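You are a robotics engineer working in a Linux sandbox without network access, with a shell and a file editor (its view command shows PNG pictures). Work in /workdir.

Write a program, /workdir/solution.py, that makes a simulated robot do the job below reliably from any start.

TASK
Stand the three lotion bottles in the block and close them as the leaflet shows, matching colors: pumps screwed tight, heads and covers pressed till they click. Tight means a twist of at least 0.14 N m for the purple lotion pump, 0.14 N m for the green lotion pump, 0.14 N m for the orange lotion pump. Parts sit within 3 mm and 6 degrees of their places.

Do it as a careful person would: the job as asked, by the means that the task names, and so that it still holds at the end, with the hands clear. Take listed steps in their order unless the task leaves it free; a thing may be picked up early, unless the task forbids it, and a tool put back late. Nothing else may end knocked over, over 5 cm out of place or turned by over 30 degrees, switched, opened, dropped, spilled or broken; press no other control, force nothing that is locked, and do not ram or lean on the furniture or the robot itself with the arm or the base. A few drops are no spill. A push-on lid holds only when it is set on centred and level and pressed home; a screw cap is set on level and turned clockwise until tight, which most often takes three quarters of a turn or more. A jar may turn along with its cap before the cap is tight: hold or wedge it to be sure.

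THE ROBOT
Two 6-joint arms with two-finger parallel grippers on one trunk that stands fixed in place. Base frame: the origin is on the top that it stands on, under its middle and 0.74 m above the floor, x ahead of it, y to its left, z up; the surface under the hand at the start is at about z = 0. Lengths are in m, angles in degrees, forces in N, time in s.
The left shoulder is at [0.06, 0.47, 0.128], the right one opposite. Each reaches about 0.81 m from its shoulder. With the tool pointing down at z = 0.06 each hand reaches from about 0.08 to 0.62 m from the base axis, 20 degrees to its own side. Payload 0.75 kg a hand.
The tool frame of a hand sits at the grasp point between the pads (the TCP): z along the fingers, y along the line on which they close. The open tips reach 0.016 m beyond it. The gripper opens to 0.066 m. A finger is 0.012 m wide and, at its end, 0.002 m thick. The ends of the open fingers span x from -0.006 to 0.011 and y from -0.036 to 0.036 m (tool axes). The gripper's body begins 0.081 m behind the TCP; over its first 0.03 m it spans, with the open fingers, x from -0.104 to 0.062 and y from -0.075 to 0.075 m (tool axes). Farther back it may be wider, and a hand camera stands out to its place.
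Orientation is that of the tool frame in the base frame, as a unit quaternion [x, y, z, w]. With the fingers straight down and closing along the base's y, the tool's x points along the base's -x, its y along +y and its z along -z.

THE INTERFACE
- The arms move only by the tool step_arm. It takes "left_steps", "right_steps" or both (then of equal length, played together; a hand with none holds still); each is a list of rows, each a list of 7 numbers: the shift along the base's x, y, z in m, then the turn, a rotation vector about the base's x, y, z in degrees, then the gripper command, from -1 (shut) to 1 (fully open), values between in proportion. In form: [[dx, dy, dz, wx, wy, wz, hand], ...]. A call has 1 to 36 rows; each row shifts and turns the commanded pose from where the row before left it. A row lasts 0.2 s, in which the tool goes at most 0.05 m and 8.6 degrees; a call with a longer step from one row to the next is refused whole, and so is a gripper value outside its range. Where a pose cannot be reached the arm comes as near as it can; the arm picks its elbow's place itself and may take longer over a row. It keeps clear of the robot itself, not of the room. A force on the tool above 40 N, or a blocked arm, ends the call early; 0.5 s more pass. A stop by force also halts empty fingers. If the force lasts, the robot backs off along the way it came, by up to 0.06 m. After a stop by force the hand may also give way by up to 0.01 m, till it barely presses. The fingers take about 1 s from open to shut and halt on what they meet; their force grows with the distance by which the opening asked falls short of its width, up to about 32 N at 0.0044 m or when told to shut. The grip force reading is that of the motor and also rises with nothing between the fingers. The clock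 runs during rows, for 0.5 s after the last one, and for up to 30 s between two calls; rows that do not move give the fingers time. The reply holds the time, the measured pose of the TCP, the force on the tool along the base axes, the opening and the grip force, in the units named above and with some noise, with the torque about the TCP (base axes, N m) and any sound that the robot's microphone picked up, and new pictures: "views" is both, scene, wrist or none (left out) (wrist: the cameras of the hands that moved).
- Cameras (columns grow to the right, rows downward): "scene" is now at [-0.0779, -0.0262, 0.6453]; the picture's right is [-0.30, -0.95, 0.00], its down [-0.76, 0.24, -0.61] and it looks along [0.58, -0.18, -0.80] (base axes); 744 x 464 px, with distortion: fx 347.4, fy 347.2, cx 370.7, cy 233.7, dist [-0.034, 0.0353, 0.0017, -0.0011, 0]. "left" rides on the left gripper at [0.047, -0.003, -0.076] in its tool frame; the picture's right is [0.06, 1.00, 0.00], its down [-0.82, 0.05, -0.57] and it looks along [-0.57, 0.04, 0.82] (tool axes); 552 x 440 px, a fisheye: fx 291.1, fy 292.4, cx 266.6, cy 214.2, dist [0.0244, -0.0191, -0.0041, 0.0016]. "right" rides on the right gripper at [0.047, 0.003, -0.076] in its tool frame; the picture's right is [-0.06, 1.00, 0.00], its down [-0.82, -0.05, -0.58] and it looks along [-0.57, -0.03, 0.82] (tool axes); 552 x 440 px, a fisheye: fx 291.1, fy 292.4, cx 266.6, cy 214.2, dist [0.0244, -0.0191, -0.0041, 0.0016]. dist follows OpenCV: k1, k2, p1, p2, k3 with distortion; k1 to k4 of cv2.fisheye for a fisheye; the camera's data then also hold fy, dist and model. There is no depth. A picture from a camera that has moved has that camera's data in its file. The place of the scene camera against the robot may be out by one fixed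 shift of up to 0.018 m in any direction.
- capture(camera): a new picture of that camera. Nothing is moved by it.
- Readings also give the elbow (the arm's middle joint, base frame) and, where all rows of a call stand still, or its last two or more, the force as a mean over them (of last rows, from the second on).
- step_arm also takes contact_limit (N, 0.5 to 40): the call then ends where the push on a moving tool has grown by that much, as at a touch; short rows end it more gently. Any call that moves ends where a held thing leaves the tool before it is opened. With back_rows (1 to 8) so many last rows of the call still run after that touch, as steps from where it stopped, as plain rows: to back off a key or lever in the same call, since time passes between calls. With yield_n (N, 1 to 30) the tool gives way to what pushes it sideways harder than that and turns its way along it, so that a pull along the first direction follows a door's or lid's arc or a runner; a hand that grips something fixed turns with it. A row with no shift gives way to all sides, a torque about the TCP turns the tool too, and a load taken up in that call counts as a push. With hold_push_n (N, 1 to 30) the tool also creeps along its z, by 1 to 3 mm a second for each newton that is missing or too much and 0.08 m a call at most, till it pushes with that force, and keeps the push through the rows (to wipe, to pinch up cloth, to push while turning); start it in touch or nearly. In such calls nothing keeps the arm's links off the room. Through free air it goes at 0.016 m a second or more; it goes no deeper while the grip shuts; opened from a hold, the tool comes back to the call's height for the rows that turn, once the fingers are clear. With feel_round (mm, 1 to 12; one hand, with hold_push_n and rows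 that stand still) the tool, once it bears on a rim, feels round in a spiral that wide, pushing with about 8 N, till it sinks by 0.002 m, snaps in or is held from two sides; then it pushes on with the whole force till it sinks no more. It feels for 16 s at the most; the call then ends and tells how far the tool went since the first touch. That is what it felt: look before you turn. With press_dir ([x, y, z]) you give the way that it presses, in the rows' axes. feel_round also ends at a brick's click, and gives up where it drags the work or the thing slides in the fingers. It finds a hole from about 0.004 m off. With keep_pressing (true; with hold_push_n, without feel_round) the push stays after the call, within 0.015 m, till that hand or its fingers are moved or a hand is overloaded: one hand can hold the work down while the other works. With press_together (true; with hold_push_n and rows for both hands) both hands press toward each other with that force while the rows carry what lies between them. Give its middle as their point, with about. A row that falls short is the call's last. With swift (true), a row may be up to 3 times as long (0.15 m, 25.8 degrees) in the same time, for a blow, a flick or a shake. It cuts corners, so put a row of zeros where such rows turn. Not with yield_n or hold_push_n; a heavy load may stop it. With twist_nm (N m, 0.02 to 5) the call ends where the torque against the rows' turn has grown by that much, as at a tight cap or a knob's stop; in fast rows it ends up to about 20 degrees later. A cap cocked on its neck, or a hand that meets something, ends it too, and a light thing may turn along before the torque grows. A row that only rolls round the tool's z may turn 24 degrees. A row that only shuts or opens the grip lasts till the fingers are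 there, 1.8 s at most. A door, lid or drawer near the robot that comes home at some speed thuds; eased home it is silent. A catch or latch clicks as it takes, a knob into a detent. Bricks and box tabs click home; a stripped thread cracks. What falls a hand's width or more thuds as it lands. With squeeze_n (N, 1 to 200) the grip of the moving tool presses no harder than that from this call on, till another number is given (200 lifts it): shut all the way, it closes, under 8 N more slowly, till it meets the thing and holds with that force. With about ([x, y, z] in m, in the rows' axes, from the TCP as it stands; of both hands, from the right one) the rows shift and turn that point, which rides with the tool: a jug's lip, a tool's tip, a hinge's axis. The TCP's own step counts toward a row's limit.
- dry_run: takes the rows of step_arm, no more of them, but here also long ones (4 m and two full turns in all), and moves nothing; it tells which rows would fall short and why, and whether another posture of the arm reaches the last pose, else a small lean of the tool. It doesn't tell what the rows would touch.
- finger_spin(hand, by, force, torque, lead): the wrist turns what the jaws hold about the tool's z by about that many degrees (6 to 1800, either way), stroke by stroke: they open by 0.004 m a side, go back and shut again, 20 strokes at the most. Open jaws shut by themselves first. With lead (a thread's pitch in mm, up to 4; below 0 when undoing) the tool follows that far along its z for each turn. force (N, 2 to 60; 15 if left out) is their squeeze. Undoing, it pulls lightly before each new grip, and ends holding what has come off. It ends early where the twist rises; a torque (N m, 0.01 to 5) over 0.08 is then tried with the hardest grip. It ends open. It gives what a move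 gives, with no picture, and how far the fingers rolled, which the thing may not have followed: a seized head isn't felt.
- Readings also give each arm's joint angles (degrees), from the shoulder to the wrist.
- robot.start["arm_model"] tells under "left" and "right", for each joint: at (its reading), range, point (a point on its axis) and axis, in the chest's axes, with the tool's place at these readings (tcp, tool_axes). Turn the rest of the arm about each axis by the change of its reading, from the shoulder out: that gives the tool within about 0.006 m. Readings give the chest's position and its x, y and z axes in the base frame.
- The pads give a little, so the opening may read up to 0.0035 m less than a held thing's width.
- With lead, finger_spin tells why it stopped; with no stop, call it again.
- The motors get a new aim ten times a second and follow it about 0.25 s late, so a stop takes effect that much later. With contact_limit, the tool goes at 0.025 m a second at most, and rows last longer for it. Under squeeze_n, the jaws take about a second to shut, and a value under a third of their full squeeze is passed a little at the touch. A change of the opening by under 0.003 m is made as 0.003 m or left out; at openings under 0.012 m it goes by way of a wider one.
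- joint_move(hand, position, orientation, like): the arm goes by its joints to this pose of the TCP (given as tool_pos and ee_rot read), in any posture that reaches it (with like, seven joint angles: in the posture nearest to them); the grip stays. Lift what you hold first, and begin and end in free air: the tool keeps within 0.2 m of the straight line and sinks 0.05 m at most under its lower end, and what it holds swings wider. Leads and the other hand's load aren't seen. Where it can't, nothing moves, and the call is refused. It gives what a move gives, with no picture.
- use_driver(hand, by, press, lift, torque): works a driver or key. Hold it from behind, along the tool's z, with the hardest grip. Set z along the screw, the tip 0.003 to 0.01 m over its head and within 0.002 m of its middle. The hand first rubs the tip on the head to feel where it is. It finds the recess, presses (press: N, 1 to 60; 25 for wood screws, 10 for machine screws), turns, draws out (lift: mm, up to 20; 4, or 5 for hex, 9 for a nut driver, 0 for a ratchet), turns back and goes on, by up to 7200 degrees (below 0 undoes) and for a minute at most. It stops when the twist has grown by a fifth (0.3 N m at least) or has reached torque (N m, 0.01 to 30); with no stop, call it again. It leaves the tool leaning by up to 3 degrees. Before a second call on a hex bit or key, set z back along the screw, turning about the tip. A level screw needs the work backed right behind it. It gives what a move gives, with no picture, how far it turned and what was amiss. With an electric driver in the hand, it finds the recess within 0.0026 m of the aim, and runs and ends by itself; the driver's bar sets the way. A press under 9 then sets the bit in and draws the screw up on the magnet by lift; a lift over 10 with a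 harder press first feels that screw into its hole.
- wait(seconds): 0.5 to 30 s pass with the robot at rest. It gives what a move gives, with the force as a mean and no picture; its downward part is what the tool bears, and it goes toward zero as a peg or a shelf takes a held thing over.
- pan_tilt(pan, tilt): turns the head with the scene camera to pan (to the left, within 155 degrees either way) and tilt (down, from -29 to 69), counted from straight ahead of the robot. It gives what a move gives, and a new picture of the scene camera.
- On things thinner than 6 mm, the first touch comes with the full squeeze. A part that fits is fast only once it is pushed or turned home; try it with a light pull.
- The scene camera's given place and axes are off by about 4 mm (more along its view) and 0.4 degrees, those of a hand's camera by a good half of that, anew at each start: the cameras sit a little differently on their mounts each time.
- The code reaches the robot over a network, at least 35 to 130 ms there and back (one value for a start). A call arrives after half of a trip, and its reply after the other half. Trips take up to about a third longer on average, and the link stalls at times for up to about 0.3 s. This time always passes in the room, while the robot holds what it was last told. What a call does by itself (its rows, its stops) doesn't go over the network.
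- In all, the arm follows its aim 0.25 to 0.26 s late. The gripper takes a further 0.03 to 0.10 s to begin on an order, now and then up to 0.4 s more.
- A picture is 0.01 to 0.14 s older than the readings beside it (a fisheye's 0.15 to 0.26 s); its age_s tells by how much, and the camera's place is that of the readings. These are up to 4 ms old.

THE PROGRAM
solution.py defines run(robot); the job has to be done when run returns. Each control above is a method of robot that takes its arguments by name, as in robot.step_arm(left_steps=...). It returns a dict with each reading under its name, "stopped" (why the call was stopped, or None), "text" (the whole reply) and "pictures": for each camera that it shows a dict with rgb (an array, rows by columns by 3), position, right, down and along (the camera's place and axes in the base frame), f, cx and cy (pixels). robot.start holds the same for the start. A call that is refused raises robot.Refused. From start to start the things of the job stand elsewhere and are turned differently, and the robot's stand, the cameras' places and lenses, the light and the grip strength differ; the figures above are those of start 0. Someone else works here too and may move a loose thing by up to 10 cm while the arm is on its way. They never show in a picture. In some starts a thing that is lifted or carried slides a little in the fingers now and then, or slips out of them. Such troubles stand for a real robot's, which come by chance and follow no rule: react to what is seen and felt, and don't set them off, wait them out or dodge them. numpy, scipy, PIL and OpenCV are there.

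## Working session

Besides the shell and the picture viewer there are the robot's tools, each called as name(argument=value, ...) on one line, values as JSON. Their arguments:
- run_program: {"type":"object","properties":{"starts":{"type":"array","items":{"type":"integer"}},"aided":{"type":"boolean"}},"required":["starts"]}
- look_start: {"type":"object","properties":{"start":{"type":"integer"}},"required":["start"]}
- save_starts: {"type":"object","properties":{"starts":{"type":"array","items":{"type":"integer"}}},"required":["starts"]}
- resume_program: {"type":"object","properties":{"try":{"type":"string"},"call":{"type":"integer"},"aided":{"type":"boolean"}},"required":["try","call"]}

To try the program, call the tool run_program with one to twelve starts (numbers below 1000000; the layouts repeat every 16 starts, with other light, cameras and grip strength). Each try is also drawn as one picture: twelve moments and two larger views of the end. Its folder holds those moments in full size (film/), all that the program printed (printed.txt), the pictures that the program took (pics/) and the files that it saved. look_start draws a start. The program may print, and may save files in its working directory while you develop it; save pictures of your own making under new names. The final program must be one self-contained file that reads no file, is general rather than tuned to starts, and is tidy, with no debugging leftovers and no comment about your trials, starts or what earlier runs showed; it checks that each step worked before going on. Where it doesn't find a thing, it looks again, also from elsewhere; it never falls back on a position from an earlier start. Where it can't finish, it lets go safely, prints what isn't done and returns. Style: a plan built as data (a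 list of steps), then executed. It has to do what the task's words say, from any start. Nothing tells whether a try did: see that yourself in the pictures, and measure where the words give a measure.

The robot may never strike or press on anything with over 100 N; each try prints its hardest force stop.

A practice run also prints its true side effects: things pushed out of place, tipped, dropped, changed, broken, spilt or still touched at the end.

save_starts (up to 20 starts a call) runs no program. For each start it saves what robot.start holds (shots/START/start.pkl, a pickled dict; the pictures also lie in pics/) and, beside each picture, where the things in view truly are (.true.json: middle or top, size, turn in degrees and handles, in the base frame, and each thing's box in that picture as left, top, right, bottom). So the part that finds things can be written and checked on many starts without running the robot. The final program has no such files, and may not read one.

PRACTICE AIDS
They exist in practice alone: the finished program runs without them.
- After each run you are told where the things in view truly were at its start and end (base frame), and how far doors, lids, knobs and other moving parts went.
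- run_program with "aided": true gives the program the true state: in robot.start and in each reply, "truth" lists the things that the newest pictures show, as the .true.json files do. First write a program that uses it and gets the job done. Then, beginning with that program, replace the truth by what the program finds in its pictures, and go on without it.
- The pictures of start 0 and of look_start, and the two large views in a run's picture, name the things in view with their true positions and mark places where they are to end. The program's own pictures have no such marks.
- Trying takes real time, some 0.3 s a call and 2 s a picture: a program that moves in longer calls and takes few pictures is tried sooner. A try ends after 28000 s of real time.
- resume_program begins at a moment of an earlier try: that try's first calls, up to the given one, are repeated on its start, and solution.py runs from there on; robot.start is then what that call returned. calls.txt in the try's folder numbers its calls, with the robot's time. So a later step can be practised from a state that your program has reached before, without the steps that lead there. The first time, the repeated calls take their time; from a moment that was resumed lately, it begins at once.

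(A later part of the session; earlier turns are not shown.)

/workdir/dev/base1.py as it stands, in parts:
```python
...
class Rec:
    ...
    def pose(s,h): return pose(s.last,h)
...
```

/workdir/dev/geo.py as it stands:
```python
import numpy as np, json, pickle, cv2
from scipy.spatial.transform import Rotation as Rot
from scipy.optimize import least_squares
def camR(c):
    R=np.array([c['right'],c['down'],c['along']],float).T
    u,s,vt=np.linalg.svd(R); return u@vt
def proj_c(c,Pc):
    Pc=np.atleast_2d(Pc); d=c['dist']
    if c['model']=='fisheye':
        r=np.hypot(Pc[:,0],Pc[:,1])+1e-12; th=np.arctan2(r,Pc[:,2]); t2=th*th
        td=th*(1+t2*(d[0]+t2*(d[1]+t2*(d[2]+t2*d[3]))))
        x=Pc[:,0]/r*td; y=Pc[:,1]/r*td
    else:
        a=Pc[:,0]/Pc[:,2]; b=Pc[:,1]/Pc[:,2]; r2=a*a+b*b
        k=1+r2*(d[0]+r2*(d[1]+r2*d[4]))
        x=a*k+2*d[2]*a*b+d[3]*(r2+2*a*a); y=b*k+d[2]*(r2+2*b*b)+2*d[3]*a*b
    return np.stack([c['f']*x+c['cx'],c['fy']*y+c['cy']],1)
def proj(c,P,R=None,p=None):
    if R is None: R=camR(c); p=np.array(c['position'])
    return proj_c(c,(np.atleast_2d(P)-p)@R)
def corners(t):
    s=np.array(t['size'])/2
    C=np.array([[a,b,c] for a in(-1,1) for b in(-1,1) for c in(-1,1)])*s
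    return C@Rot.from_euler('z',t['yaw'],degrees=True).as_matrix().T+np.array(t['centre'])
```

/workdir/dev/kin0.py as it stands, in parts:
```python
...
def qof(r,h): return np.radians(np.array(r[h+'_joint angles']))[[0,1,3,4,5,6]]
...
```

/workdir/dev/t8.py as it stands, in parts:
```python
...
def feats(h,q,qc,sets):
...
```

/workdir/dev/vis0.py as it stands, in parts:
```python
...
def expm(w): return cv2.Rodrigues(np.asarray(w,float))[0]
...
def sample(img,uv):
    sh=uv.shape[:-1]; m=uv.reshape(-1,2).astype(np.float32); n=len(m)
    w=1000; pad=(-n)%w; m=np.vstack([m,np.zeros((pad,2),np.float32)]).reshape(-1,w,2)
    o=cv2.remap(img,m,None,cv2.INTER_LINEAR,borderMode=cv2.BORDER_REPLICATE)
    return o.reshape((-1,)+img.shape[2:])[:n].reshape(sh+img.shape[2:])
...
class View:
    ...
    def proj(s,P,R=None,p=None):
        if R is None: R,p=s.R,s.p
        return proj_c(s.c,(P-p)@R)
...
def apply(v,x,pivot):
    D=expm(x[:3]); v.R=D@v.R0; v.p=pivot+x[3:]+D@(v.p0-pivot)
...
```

View /workdir/start0/pics/000_scene.png

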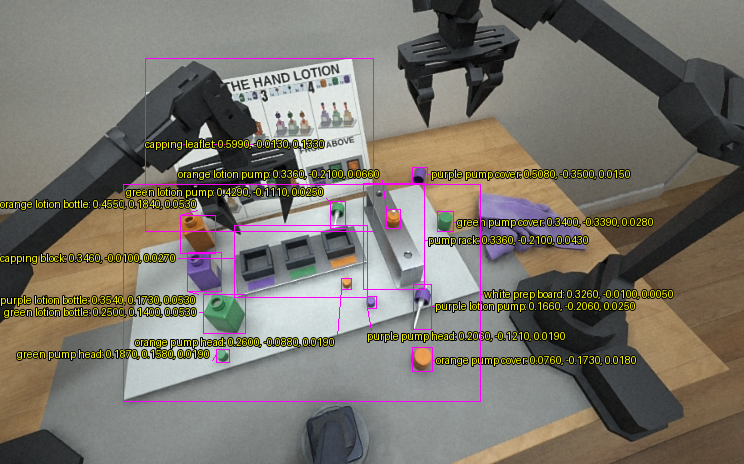

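```bash
cd /workdir; cat solution.py | tail -60; cat dev/t8.py dev/t9.py; ls runs/005_start2 runs/005_start2/pics runs/003_start0/pics
```

```text
        for p,R in poses:
            rows.append(list(p-p0)+list(rv(R@R0.T))+[s.grip[h]]); p0,R0=p,R
        rows+=[[0]*6+[s.grip[h]]]*still
        s.cmd[h]=(p0,R0)
        while rows:
            r=s.call('step_arm',**{h+'_steps':rows[:36]},**kw); rows=rows[36:]
            if r['stopped'] or 'out of reach' in r['text']: s.cmd[h]=s.pose(h); break
        q,Q=s.pose(h)
        if not quiet: print(len(s.log)-1,h,'t=%.1f'%r['time'],'cmd',p0,'err mm',((q-p0)*1000).round(1),'rot',rv(Q@R0.T).round(1),'F',r[h+'_force'],r[h+'_torque'],'w',r[h+'_gripper_width'],r[h+'_gripper_force'])
        return r
    def go(s,h,p,R=None,grip=None,speed=.03,**kw):
        p0,R0=s.cmd[h]; p=np.array(p,float)
        if R is None: R=R0
        if grip is not None: s.grip[h]=grip
        w=rv(R@R0.T)
        n=int(max(1,np.ceil(np.linalg.norm(p-p0)/speed),np.ceil(np.linalg.norm(w)/8)))
        return s.path(h,[(p0+(p-p0)*k/n,Rot.from_rotvec(w*k/n,degrees=True).as_matrix()@R0) for k in range(1,n+1)],**kw)
    def goq(s,h,q,speed=.04,**kw):
        q0=ik(h,*s.cmd[h],like=qof(s.last,h))
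        P=[fk(h,q0+(q-q0)*t) for t in np.linspace(0,1,41)]
        n=max(max(np.linalg.norm(a[0]-b[0])/speed,np.linalg.norm(rv(a[1]@b[1].T))/8) for a,b in zip(P,P[1:]))*40
        n=int(max(1,np.ceil(n)))
        return s.path(h,[fk(h,q0+(q-q0)*k/n) for k in range(1,n+1)],**kw)
    def save(s):
        pickle.dump(s.log,open('log.pkl','wb'))
def down(yaw=0,pitch=0,roll=0):
    return rz(np.radians(yaw))@ry(np.radians(-pitch))@rx(np.radians(roll))@ry(np.pi)
import sys
def run(robot):
    sys.stdout=open('dbg.txt','w')
    s=Rec(robot)
    def jm(h,p,R,like=None):
        p=np.array(p,float); q=ik(h,p,R,like)
        s.cmd[h]=(p,R)
        r=s.call('joint_move',hand=h,position=list(p),orientation=list(Rot.from_matrix(R).as_quat()),like=list(np.insert(np.degrees(q),2,0)))
        print('jm',h,r['time'],np.degrees(q),np.degrees(qof(r,h)-q),(s.pose(h)[0]-p)*1e3)
    jm('right',[.27,-.2,.25],down(60))
    jm('left',[.27,.14,.2],down(-57))
    R=rz(np.radians(75))@ry(np.radians(-50))@ry(np.pi)
    jm('right',[.245,-.02,.17],R)
    for g in(1,-1):
        s.go('left',[.27,.14,.2],grip=g,still=5)
        for a in(-150,-90,-45,0,45,90,150) if g>0 else (90,0,-90):
            s.goq('left',ik('left',np.array([.27,.14,.2]),down(-57+a)),still=3)
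            s.call('wait',seconds=.5); s.call('capture',camera='right')
    jm('right',[.27,-.2,.25],down(60))
    jm('left',[.25,.1,.15],down(0))
    for g in(1,.5,.2,-.1,-.5,-1):
        s.go('left',[.25,.1,.15],grip=g,still=6,views='wrist')
    s.go('left',[.23,.1,.06],still=3)
    for z in list(np.arange(.04,-.012,-.004))+list(np.arange(-.008,.05,.008)):
        s.go('left',[.23,.1,z],still=3); print('     ',np.degrees(qof(s.last,'left')-ik('left',*s.cmd['left'])),s.last.get('left_mean force'))
    s.go('left',[.23,.1,.04],still=3)
    r=s.go('left',[.23,.1,.0],contact_limit=5)
    s.go('left',[.23,.1,.04],still=3)
    r=s.go('left',[.23,.1,.03],still=3)
    r=s.go('left',[.23,.1,.03],still=20,hold_push_n=15); print(r['text'])
    r=s.go('left',[.23,.1,.03],still=5)
    r=s.go('left',[.23,.1,.09],still=5)
    s.save(); sys.stdout.flush()
from vis0 import *
import pickle
from scipy.optimize import least_squares
np.set_printoptions(precision=2,suppress=True,linewidth=200)
V=pickle.load(open('../tmp/V.pkl','rb'))
def axes(h,q):
    s=sg(h); Z=rz(s*q[0]); S=sh(h); E=S+Z@(L1*ry(q[1]+DELTA)[:,2]); F=Z@ry(q[1]+q[2]); W=E+L2*F[:,2]; G=F@rz(s*q[3]); R=G@ry(q[4])@rz(s*q[5])
    return np.array([S,S,E,W,W,W]),np.array([[0,0,s],Z[:,1],Z[:,1],s*F[:,2],G[:,1],s*R[:,2]]),W+L3*R[:,2],R
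def feats(h,q,qc,sets):
    P,A,p,R=axes(h,q); J=np.c_[A,np.cross(A,p-P)].T; cols=[];sd=[]
    def add(M,s): cols.append(M); sd.extend(np.broadcast_to(s,M.shape[1]))
    add(J,.05)
    if 'tool' in sets: add(np.kron(np.eye(2),R),[.01]*3+[.005]*3)
    if 'toolr' in sets: add(np.kron(np.eye(2),R),[.1]*3+[.02]*3)
    if 'base' in sets: add(np.r_[np.c_[np.eye(3),np.zeros((3,3))],np.c_[np.cross(np.eye(3),p-P[0]).T,np.eye(3)]],[.02]*3+[.02]*3)
    if 'grav' in sets:
        tau=np.array([0,np.hypot(*(P[3]-P[0])[:2])+.5*np.hypot(*(P[2]-P[0])[:2])*np.sign(q[1]+DELTA),.3*np.sin(q[1]+q[2]),0,0,0])
        g=np.cross(p-P,[0,0,-1]); t2=(g*A).sum(1); c=np.cross(R[:,0],[0,0,-1])@A.T*.05
        add((J*tau)[:,1:3],.1); add((J*t2)[:,1:5],.1); add((J*c)[:,3:],.1)
    if 'sin' in sets: add(J*np.sin(q),.02); add(J*np.cos(q),.02)
    if 'lag' in sets: add(J*(q-qc),.5)
    if 'len' in sets: add(np.r_[np.zeros((3,2)),np.c_[(P[2]-P[0])/L1,(P[3]-P[2])/L2]],.005)
    return np.hstack(cols),np.array(sd)
if __name__=='__main__':
 for sets in [('tool',),('tool','base'),('toolr','base'),('tool','grav'),('tool','base','grav'),('tool','base','grav','len'),('tool','base','grav','sin'),('tool','base','grav','lag')]:
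  print(sets)
  for run in ['004_start0','004_start2','004_start13']:
    for h in('left','right'):
        D=[d for d in V if d['run']==run and d['h']==h and abs(d['q']-d['qc']).max()<.25]
        F=[feats(h,d['q'],d['qc'],sets) for d in D]; sd=F[0][1]; w=np.ones(len(D))
        for it in range(8):
            Ws=[np.linalg.inv(d['C']*.3+np.diag(np.r_[[.001]*3,[.0003]*3]**2))*k for d,k in zip(D,w)]
            H=sum(f[0].T@W@f[0] for f,W in zip(F,Ws))+np.diag(1/sd**2); th=np.linalg.solve(H,sum(f[0].T@W@d['x'] for f,W,d in zip(F,Ws,D)))
            r=np.array([d['x']-f[0]@th for f,d in zip(F,D)]); m=np.array([a@W@a/k for a,W,k in zip(r,Ws,w)]); w=1/(1+m/np.median(m)/3)**2
        print('  ',run,h[0],len(D),'mad deg',np.degrees(np.median(abs(r[:,:3]),0)),'mm',np.median(abs(r[:,3:]),0)*1000,'off',np.degrees(th[:6]).round(1), (np.r_[np.degrees(th[6:9]),th[9:12]*1e3,np.degrees(th[12:15]),th[15:18]*1e3].round(1),) if sets==('tool','base','grav') else '', th[18:].round(3) if sets==('tool','base','grav') else '')
from t8 import *
def calib(run,h,sets=('tool','base')):
    D=[d for d in V if d['run']==run and d['h']==h and abs(d['q']-d['qc']).max()<.25]
    F=[feats(h,d['q'],d['qc'],sets) for d in D]; sd=F[0][1]; w=np.ones(len(D))
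    for it in range(8):
        Ws=[np.linalg.inv(d['C']*.3+np.diag(np.r_[[.001]*3,[.0003]*3]**2))*k for d,k in zip(D,w)]
        H=sum(f[0].T@W@f[0] for f,W in zip(F,Ws))+np.diag(1/sd**2); th=np.linalg.solve(H,sum(f[0].T@W@d['x'] for f,W,d in zip(F,Ws,D)))
        r=np.array([d['x']-f[0]@th for f,d in zip(F,D)]); m=np.array([a@W@a/k for a,W,k in zip(r,Ws,w)]); w=1/(1+m/np.median(m)/3)**2
    th[6:12]=0; return th
if __name__=='__main__':
 for run in ['004_start2','004_start13','004_start0']:
  L=pickle.load(open(f'../runs/{run}/log.pkl','rb'))
  for h in('left','right'):
    if run=='004_start0' and h=='left': continue
    th=calib(run,h)
    def true(r):
        q=qof(r,h); p,R=pose(r,h); x=feats(h,q,q,('tool','base'))[0]@th; return p+x[3:],expm(x[:3])@R
    p0,R0=pose(L[0][2],h); P0,Q0=true(L[0][2]); A=[];B=[]
    for i,(n,kw,r,cmd) in enumerate(L):
        if n=='step_arm' and h+'_steps' in kw and kw.get('views'):
            p,R=pose(r,h); P,Q=true(r); pc,Rc=cmd[h]
            A.append(np.r_[(p-pc)*1e3,np.degrees(logm(R@Rc.T))]); B.append(np.r_[(P-(pc+P0-p0))*1e3,np.degrees(logm(Q@(Rc@R0.T@Q0).T))])
    print(run,h,'read',np.mean(A,0),np.std(A,0),'\n      true',np.mean(B,0),np.std(B,0))
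runs/003_start0/pics:
000_left.json
000_left.png
000_right.json
000_right.png
000_scene.json
000_scene.png
001_left.json
001_left.png
002_left.json
002_left.png
003_left.json
003_left.png
004_left.json
004_left.png
009_left.json
009_left.png
013_left.json
013_left.png
016_left.json
016_left.png
020_left.json
020_left.png
023_left.json
023_left.png
027_left.json
027_left.png
031_left.json
031_left.png
034_left.json
034_left.png
038_left.json
038_left.png
041_left.json
041_left.png
045_left.json
045_left.png
048_left.json
048_left.png
052_left.json
052_left.png
055_left.json
055_left.png
059_scene.json
059_scene.png
062_right.json
062_right.png
066_right.json
066_right.png
070_right.json
070_right.png
073_right.json
073_right.png
077_right.json
077_right.png
080_right.json
080_right.png
084_right.json
084_right.png
087_right.json
087_right.png
091_right.json
091_right.png
094_right.json
094_right.png
098_right.json
098_right.png
102_right.json
102_right.png

runs/005_start2:
calls.txt
dbg.txt
film
film.png
log.pkl
pics
printed.txt
solution.py

runs/005_start2/pics:
000_left.json
000_left.png
000_right.json
000_right.png
000_scene.json
000_scene.png
009_right.json
009_right.png
012_right.json
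012_right.png
016_right.json
016_right.png
019_right.json
019_right.png
023_right.json
023_right.png
026_right.json
026_right.png
030_right.json
030_right.png
035_right.json
035_right.png
039_right.json
039_right.png
042_right.json
042_right.png
046_left.json
046_left.png
048_left.json
048_left.png
049_left.json
049_left.png
050_left.json
050_left.png
052_left.json
052_left.png
053_left.json
053_left.png
```

```bash
cd /workdir; cat dev/mont.py; python3 dev/mont.py tmp/m1.png 3 1 runs/005_start2/pics/{009,019,026,035,039}_right.png runs/005_start2/pics/046_left.png; python3 dev/mont.py tmp/m2.png 3 1 runs/003_start0/pics/{009,016,027,038}_left.png runs/003_start0/pics/{070,087}_right.png
```

```text
import cv2,numpy as np,sys
def mont(files,out,cols=3,scale=1.0,rot=True,labels=None):
    ims=[]
    for i,f in enumerate(files):
        a=cv2.imread(f) if isinstance(f,str) else f
        if rot and a.shape[1]==552: a=cv2.rotate(a,cv2.ROTATE_180)
        a=cv2.resize(a,None,fx=scale,fy=scale,interpolation=cv2.INTER_CUBIC)
        lab=labels[i] if labels else (f.split('/')[-1] if isinstance(f,str) else str(i))
        cv2.putText(a,lab,(4,14),0,.45,(0,255,255),1)
        ims.append(a)
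    H=max(a.shape[0] for a in ims);W=max(a.shape[1] for a in ims)
    ims=[cv2.copyMakeBorder(a,0,H-a.shape[0],0,W-a.shape[1],0) for a in ims]
    while len(ims)%cols: ims.append(np.zeros_like(ims[0]))
    cv2.imwrite(out,np.vstack([np.hstack(ims[i:i+cols]) for i in range(0,len(ims),cols)]))
if __name__=='__main__':
    mont(sys.argv[4:],sys.argv[1],int(sys.argv[2]),float(sys.argv[3]))
```

View /workdir/tmp/m1.png

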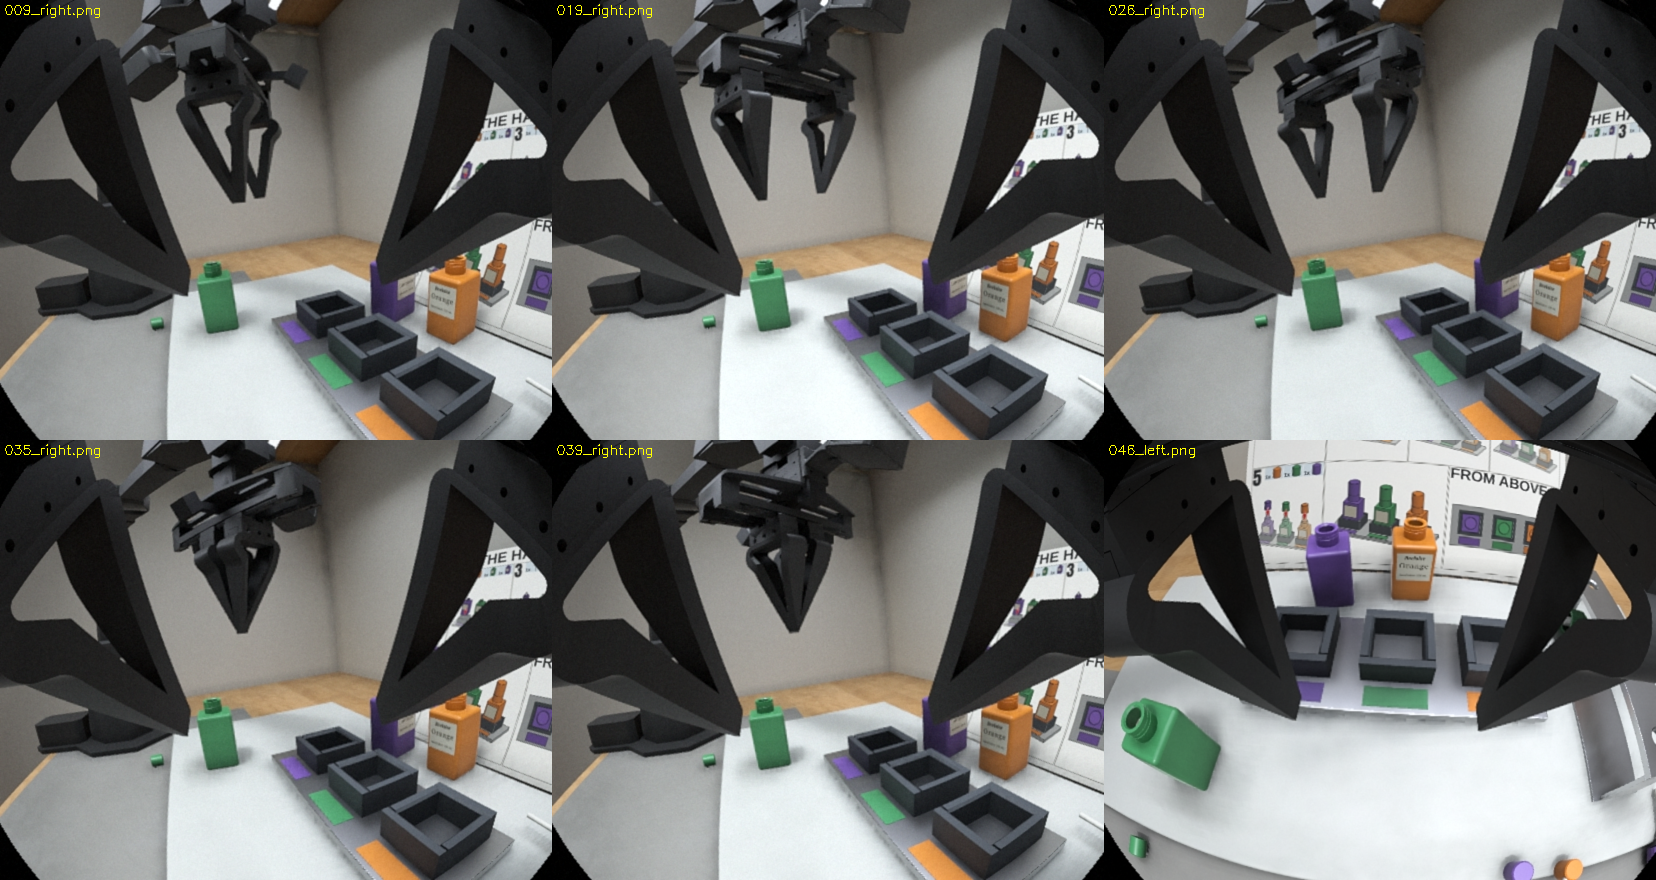

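View /workdir/tmp/m2.png

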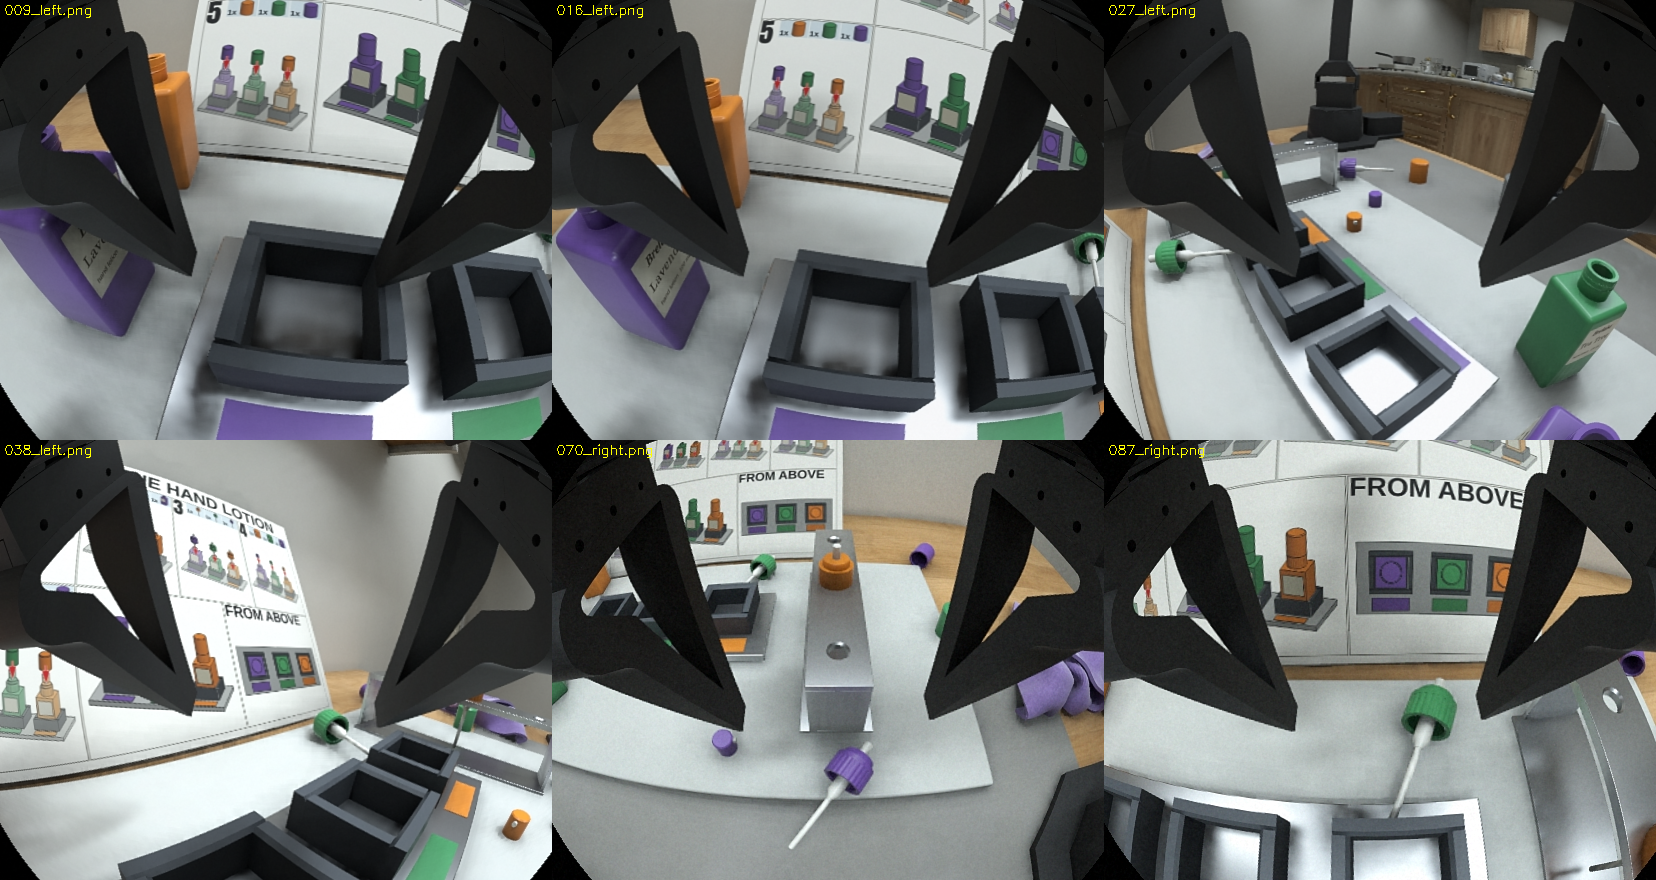

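```bash
cd /workdir/dev; cat > t12.py <<'EOF'
from t9 import *
import cv2
L=pickle.load(open('../runs/005_start2/log.pkl','rb'))
def calib2(run,h,sets=('tool','base')):
    D=[d for d in V if d['run']==run and d['h']==h and abs(d['q']-d['qc']).max()<.25]
    F=[feats(h,d['q'],d['qc'],sets) for d in D]; sd=F[0][1]; w=np.ones(len(D))
    for it in range(8):
        Ws=[np.linalg.inv(d['C']*.3+np.diag(np.r_[[.001]*3,[.0003]*3]**2))*k for d,k in zip(D,w)]
        H=sum(f[0].T@W@f[0] for f,W in zip(F,Ws))+np.diag(1/sd**2); th=np.linalg.solve(H,sum(f[0].T@W@d['x'] for f,W,d in zip(F,Ws,D)))
        r=np.array([d['x']-f[0]@th for f,d in zip(F,D)]); m=np.array([a@W@a/k for a,W,k in zip(r,Ws,w)]); w=1/(1+m/np.median(m)/3)**2
    return th
TH={h:calib2('004_start2',h) for h in('left','right')}
print(TH)
def true(r,h,cam):
    th=TH[h].copy()
    if not cam: th[6:12]=0
    q=qof(r,h); p,R=pose(r,h); x=feats(h,q,q,('tool','base'))[0]@th; return x,p,R
last=None; views=[]
for n,kw,r,c in L:
    if 'time' in r and 'left_tool_pos' in r: last=r
    if n=='capture':
        v=View(r['pictures']['right']); x,p,R=true(last,'right',True); apply(v,x,p)
        x,p,R=true(last,'left',False); views.append((v,p+x[3:],expm(x[:3])@R,last['left_gripper_width']))
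ims=[]
for v,p,R,w in views:
    a=cv2.resize(v.rgb[:,:,::-1],None,fx=3,fy=3,interpolation=cv2.INTER_CUBIC); a=np.clip((a/255.)**.6*255,0,255).astype(np.uint8)
    pts=[[x,s*w/2,.016] for s in(-1,1) for x in(-.006,.006)]+[[x,y,-.081] for x in(-.104,.062) for y in(-.075,.075)]+[[0,0,0]]
    uv=v.proj(np.array(pts)@R.T+p)*3+1
    for u in uv: cv2.circle(a,(int(u[0]),int(u[1])),3,(0,0,255),-1)
    ims.append(cv2.rotate(a,cv2.ROTATE_180)[:720,270:1100])
cv2.imwrite('../tmp/m1.png',np.vstack([np.hstack([ims[0],ims[3]]),np.hstack([ims[5],ims[8]])]))
pickle.dump([(v.c,v.R,v.p,p,R,w) for v,p,R,w in views],open('../tmp/hand.pkl','wb'))
EOF
python3 t12.py
```

```text
{'left': array([-0.  , -0.  ,  0.01,  0.01, -0.04, -0.01,  0.  , -0.  ,  0.  ,  0.  , -0.  , -0.  ,  0.  , -0.  ,  0.  , -0.01,  0.  ,  0.  ]), 'right': array([ 0.  , -0.  ,  0.  , -0.02,  0.03,  0.08, -0.  ,  0.  ,  0.  , -0.  , -0.  ,  0.  , -0.  , -0.  ,  0.  ,  0.01, -0.  ,  0.  ])}
```

View /workdir/tmp/m1.png

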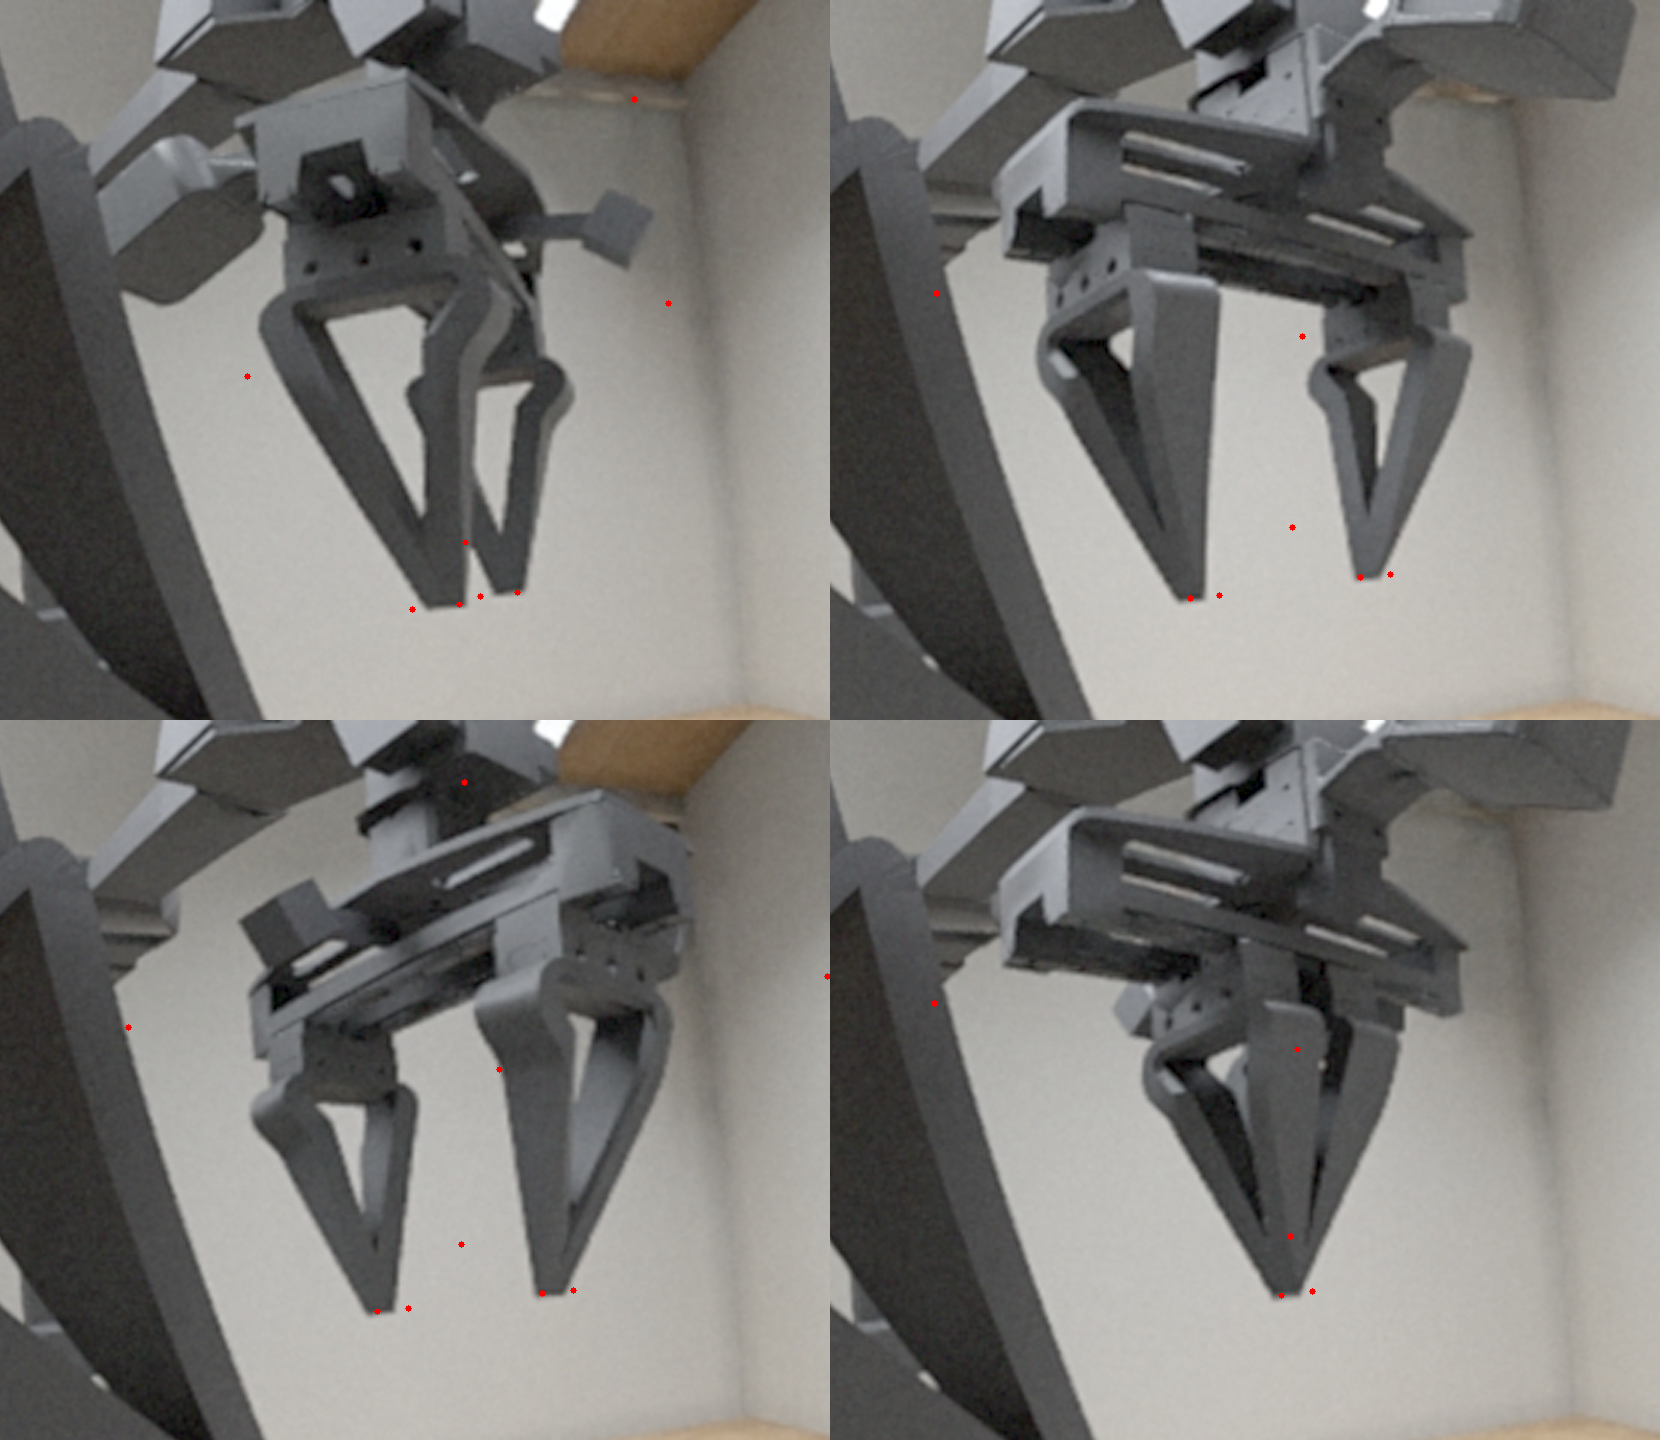

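```bash
cd /workdir/dev; cat > t13.py <<'EOF'
from vis0 import *
import pickle
H=pickle.load(open('../tmp/hand.pkl','rb'))
xs=np.arange(-.13,.08,.001); ys=np.arange(0,.085,.001); zs=np.arange(-.14,.022,.001)
X,Y,Z=np.meshgrid(xs,ys,zs,indexing='ij'); P=np.c_[X.ravel(),Y.ravel(),Z.ravel()].astype(np.float32); keep=np.ones(len(P),bool)
for c,Rc,pc,p,R,w in H[:7]:
    g=c['rgb'].astype(np.float32).mean(2)
    thr=85
    for s in(1,-1):
        i=np.nonzero(keep)[0]; Q=(P[i]*[1,s,1])@R.T+p; uv=proj_c(c,(Q-pc)@Rc)
        val=sample(g,uv); ins=(uv[:,0]>0)&(uv[:,0]<551)&(uv[:,1]>0)&(uv[:,1]<439)
        keep[i[(val>thr)&ins]]=False
K=keep.reshape(X.shape)
for k in range(len(zs)-1,-1,-4):
    a=K[:,:,k]
    if a.any():
        l,n=ndimage.label(a); out=[]
        for sl in ndimage.find_objects(l):
            if a[sl].sum()>6: out.append('x %d..%d y %d..%d'%(round(xs[sl[0].start]*1e3),round(xs[sl[0].stop-1]*1e3),round(ys[sl[1].start]*1e3),round(ys[sl[1].stop-1]*1e3)))
        print(round(zs[k]*1e3),out)
a=np.hstack([K.sum(1).T*8,K.sum(0).T*5]).clip(0,255).astype(np.uint8)
cv2.imwrite('../tmp/m1.png',cv2.resize(a,None,fx=4,fy=4,interpolation=cv2.INTER_NEAREST))
EOF
python3 t13.py
```

```text
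13 ['x -2..8 y 34..37']
9 ['x -3..9 y 34..39']
5 ['x -5..10 y 34..41']
1 ['x -6..11 y 34..43']
-3 ['x -8..13 y 35..45']
-7 ['x -9..-1 y 35..46', 'x 4..13 y 36..47']
-11 ['x -11..-2 y 35..47', 'x 5..14 y 36..49']
-15 ['x -13..-3 y 35..49', 'x 6..15 y 37..51']
-19 ['x -14..-5 y 35..51', 'x 7..16 y 37..53']
-23 ['x -15..-6 y 36..53', 'x 8..17 y 38..53']
-27 ['x -17..-8 y 36..55', 'x 9..18 y 38..55']
-31 ['x -18..-7 y 36..56', 'x 9..18 y 39..56']
-35 ['x -20..-8 y 36..57', 'x 10..20 y 39..58']
-39 ['x -21..-10 y 37..58', 'x 11..21 y 39..59']
-43 ['x -23..-11 y 37..58', 'x 12..25 y 40..60']
-47 ['x -24..-14 y 38..59', 'x 14..28 y 40..56', 'x 19..27 y 54..60']
-51 ['x -26..-13 y 38..59', 'x 6..9 y 39..41', 'x 18..27 y 41..60']
-55 ['x -23..16 y 39..60']
-59 ['x -26..-20 y 44..58', 'x -14..5 y 38..60', 'x 19..21 y 55..58', 'x 20..23 y 42..55']
-63 ['x -23..-8 y 39..60', 'x 6..21 y 42..63']
-67 ['x -23..-21 y 48..55', 'x -5..20 y 40..67', 'x 25..27 y 0..3']
-71 ['x -27..-16 y 0..2', 'x -17..17 y 0..73', 'x 23..28 y 0..3']
-75 ['x -31..-27 y 0..5', 'x -22..18 y 0..76', 'x 23..29 y 0..4', 'x 48..56 y 0..4']
-79 ['x -53..-49 y 0..6', 'x -26..24 y 0..77', 'x 42..59 y 0..4']
-83 ['x -49..-46 y 0..3', 'x -34..30 y 0..76', 'x 40..61 y 0..5']
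-87 ['x -39..-30 y 36..50', 'x -37..39 y 0..75', 'x -31..-29 y 32..37', 'x 2..16 y 64..72', 'x 7..14 y 77..83', 'x 48..57 y 0..16']
-91 ['x -90..-81 y 0..5', 'x -41..33 y 0..75', 'x 1..11 y 82..84', 'x 9..16 y 64..68', 'x 22..24 y 37..50', 'x 47..48 y 0..10']
-95 ['x -102..-76 y 0..15', 'x -75..-69 y 36..43', 'x -75..-70 y 44..53', 'x -69..-68 y 44..47', 'x -40..-29 y 0..9', 'x -37..31 y 0..75', 'x -6..-2 y 79..80', 'x 1..8 y 81..84']
-99 ['x -109..-72 y 0..22', 'x -79..-77 y 48..52', 'x -67..-61 y 44..66', 'x -46..-43 y 0..6', 'x -33..15 y 0..84', 'x -12..26 y 0..62', 'x 6..7 y 22..26', 'x 20..24 y 37..54', 'x 60..70 y 35..51', 'x 63..66 y 64..67']
-103 ['x -114..-67 y 0..23', 'x -71..-64 y 35..50', 'x -28..-24 y 0..26', 'x -23..13 y 32..84', 'x -15..21 y 0..54', 'x -9..-7 y 47..68', 'x -2..4 y 50..67', 'x 23..27 y 18..22', 'x 56..75 y 27..52', 'x 56..63 y 57..67']
-107 ['x -117..-62 y 0..35', 'x -79..-76 y 60..63', 'x -72..-65 y 34..49', 'x -58..-56 y 51..59', 'x -35..-31 y 0..11', 'x -21..15 y 0..66', 'x -15..5 y 69..84', 'x 15..16 y 18..22', 'x 52..70 y 54..66', 'x 55..58 y 46..52', 'x 62..76 y 33..46', 'x 77..80 y 0..4']
-111 ['x -117..-58 y 0..39', 'x -78..-65 y 11..23', 'x -76..-69 y 51..58', 'x -70..-68 y 40..46', 'x -59..-54 y 59..63', 'x -42..-37 y 0..13', 'x -27..-10 y 0..25', 'x -12..3 y 71..83', 'x -9..9 y 0..54', 'x 9..11 y 13..21', 'x 15..21 y 66..71', 'x 24..29 y 18..26', 'x 50..70 y 50..65', 'x 53..59 y 70..77', 'x 62..72 y 33..45', 'x 77..80 y 0..8']
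-115 ['x -120..-117 y 19..24', 'x -116..-58 y 0..45', 'x -77..-74 y 61..64', 'x -74..-60 y 44..58', 'x -61..-59 y 35..38', 'x -59..-50 y 54..63', 'x -48..-44 y 0..14', 'x -33..-20 y 0..8', 'x -33..-30 y 10..13', 'x -11..3 y 0..25', 'x -8..2 y 75..84', 'x 4..6 y 11..20', 'x 6..10 y 63..65', 'x 12..24 y 48..58', 'x 16..27 y 63..72', 'x 47..61 y 57..78', 'x 63..68 y 43..45', 'x 77..80 y 0..11']
-119 ['x -126..-115 y 17..29', 'x -114..-60 y 0..49', 'x -73..-54 y 46..58', 'x -55..-51 y 0..15', 'x -40..-25 y 0..10', 'x -36..-31 y 11..16', 'x -28..-19 y 21..27', 'x -27..-23 y 3..7', 'x -6..-3 y 0..8', 'x -5..1 y 75..84', 'x -1..0 y 10..15', 'x 10..25 y 43..55', 'x 14..19 y 40..42', 'x 17..24 y 60..62', 'x 20..24 y 0..3', 'x 20..25 y 67..73', 'x 21..23 y 35..40', 'x 43..57 y 65..80', 'x 49..60 y 67..75', 'x 61..63 y 62..65']
-123 ['x -130..-126 y 11..15', 'x -130..-126 y 18..29', 'x -126..-113 y 14..36', 'x -113..-74 y 0..56', 'x -73..-57 y 0..12', 'x -70..-52 y 38..57', 'x -64..-63 y 32..37', 'x -61..-57 y 23..27', 'x -46..-27 y 0..8', 'x -44..-37 y 22..26', 'x -42..-37 y 10..14', 'x -37..-29 y 9..18', 'x -31..-12 y 16..32', 'x -2..5 y 72..84', 'x 1..3 y 3..7', 'x 14..22 y 0..10', 'x 14..18 y 35..40', 'x 15..21 y 42..52', 'x 18..21 y 56..60', 'x 20..22 y 63..72', 'x 63..66 y 64..70', 'x 64..65 y 57..60', 'x 74..80 y 0..5']
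-127 ['x -130..-130 y 17..23', 'x -130..-112 y 9..42', 'x -111..-76 y 0..38', 'x -107..-87 y 35..62', 'x -69..-62 y 30..49', 'x -65..-64 y 17..21', 'x -61..-47 y 39..56', 'x -52..-46 y 13..25', 'x -49..-33 y 0..6', 'x -41..-26 y 19..35', 'x -40..-33 y 5..15', 'x -37..-33 y 13..22', 'x -28..-25 y 5..9', 'x -27..-24 y 17..19', 'x -23..-17 y 12..16', 'x -14..-12 y 13..16', 'x 1..9 y 70..83', 'x 7..23 y 0..15', 'x 63..73 y 81..84', 'x 67..80 y 0..10']
-131 ['x -130..-113 y 13..46', 'x -109..-78 y 0..39', 'x -106..-94 y 41..67', 'x -95..-89 y 56..64', 'x -75..-70 y 29..42', 'x -59..-41 y 14..69', 'x -54..-39 y 0..2', 'x -50..-41 y 4..14', 'x -37..-24 y 4..36', 'x -34..-29 y 2..9', 'x -20..-18 y 12..15', 'x -11..-9 y 17..19', 'x 11..20 y 0..14', 'x 59..80 y 0..15', 'x 67..80 y 79..84']
-135 ['x -130..-108 y 0..6', 'x -130..-114 y 13..50', 'x -116..-111 y 47..54', 'x -107..-80 y 0..38', 'x -82..-77 y 24..35', 'x -66..-44 y 10..63', 'x -55..-52 y 67..71', 'x -49..-44 y 3..13', 'x -40..-38 y 3..12', 'x -36..-32 y 6..10', 'x -33..-29 y 8..14', 'x -31..-27 y 0..3', 'x -26..-25 y 11..14', 'x -21..-12 y 10..18', 'x -14..-9 y 7..12', 'x -6..0 y 60..66', 'x 27..30 y 0..6', 'x 35..39 y 31..42', 'x 38..43 y 46..66', 'x 51..61 y 0..6', 'x 61..80 y 0..18', 'x 70..71 y 81..84']
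-139 ['x -130..-83 y 0..28', 'x -130..-115 y 17..57', 'x -106..-100 y 25..36', 'x -86..-82 y 0..5', 'x -72..-50 y 12..53', 'x -67..-63 y 52..58', 'x -61..-57 y 0..1', 'x -56..-53 y 2..5', 'x -45..-36 y 7..13', 'x -44..-35 y 0..5', 'x -41..-37 y 66..67', 'x -28..-20 y 3..9', 'x -27..-21 y 10..13', 'x -22..-14 y 16..19', 'x -16..-10 y 6..11', 'x -10..-8 y 4..6', 'x -6..10 y 0..2', 'x -2..2 y 60..72', 'x 2..4 y 25..28', 'x 27..29 y 0..4', 'x 51..77 y 0..19']
```

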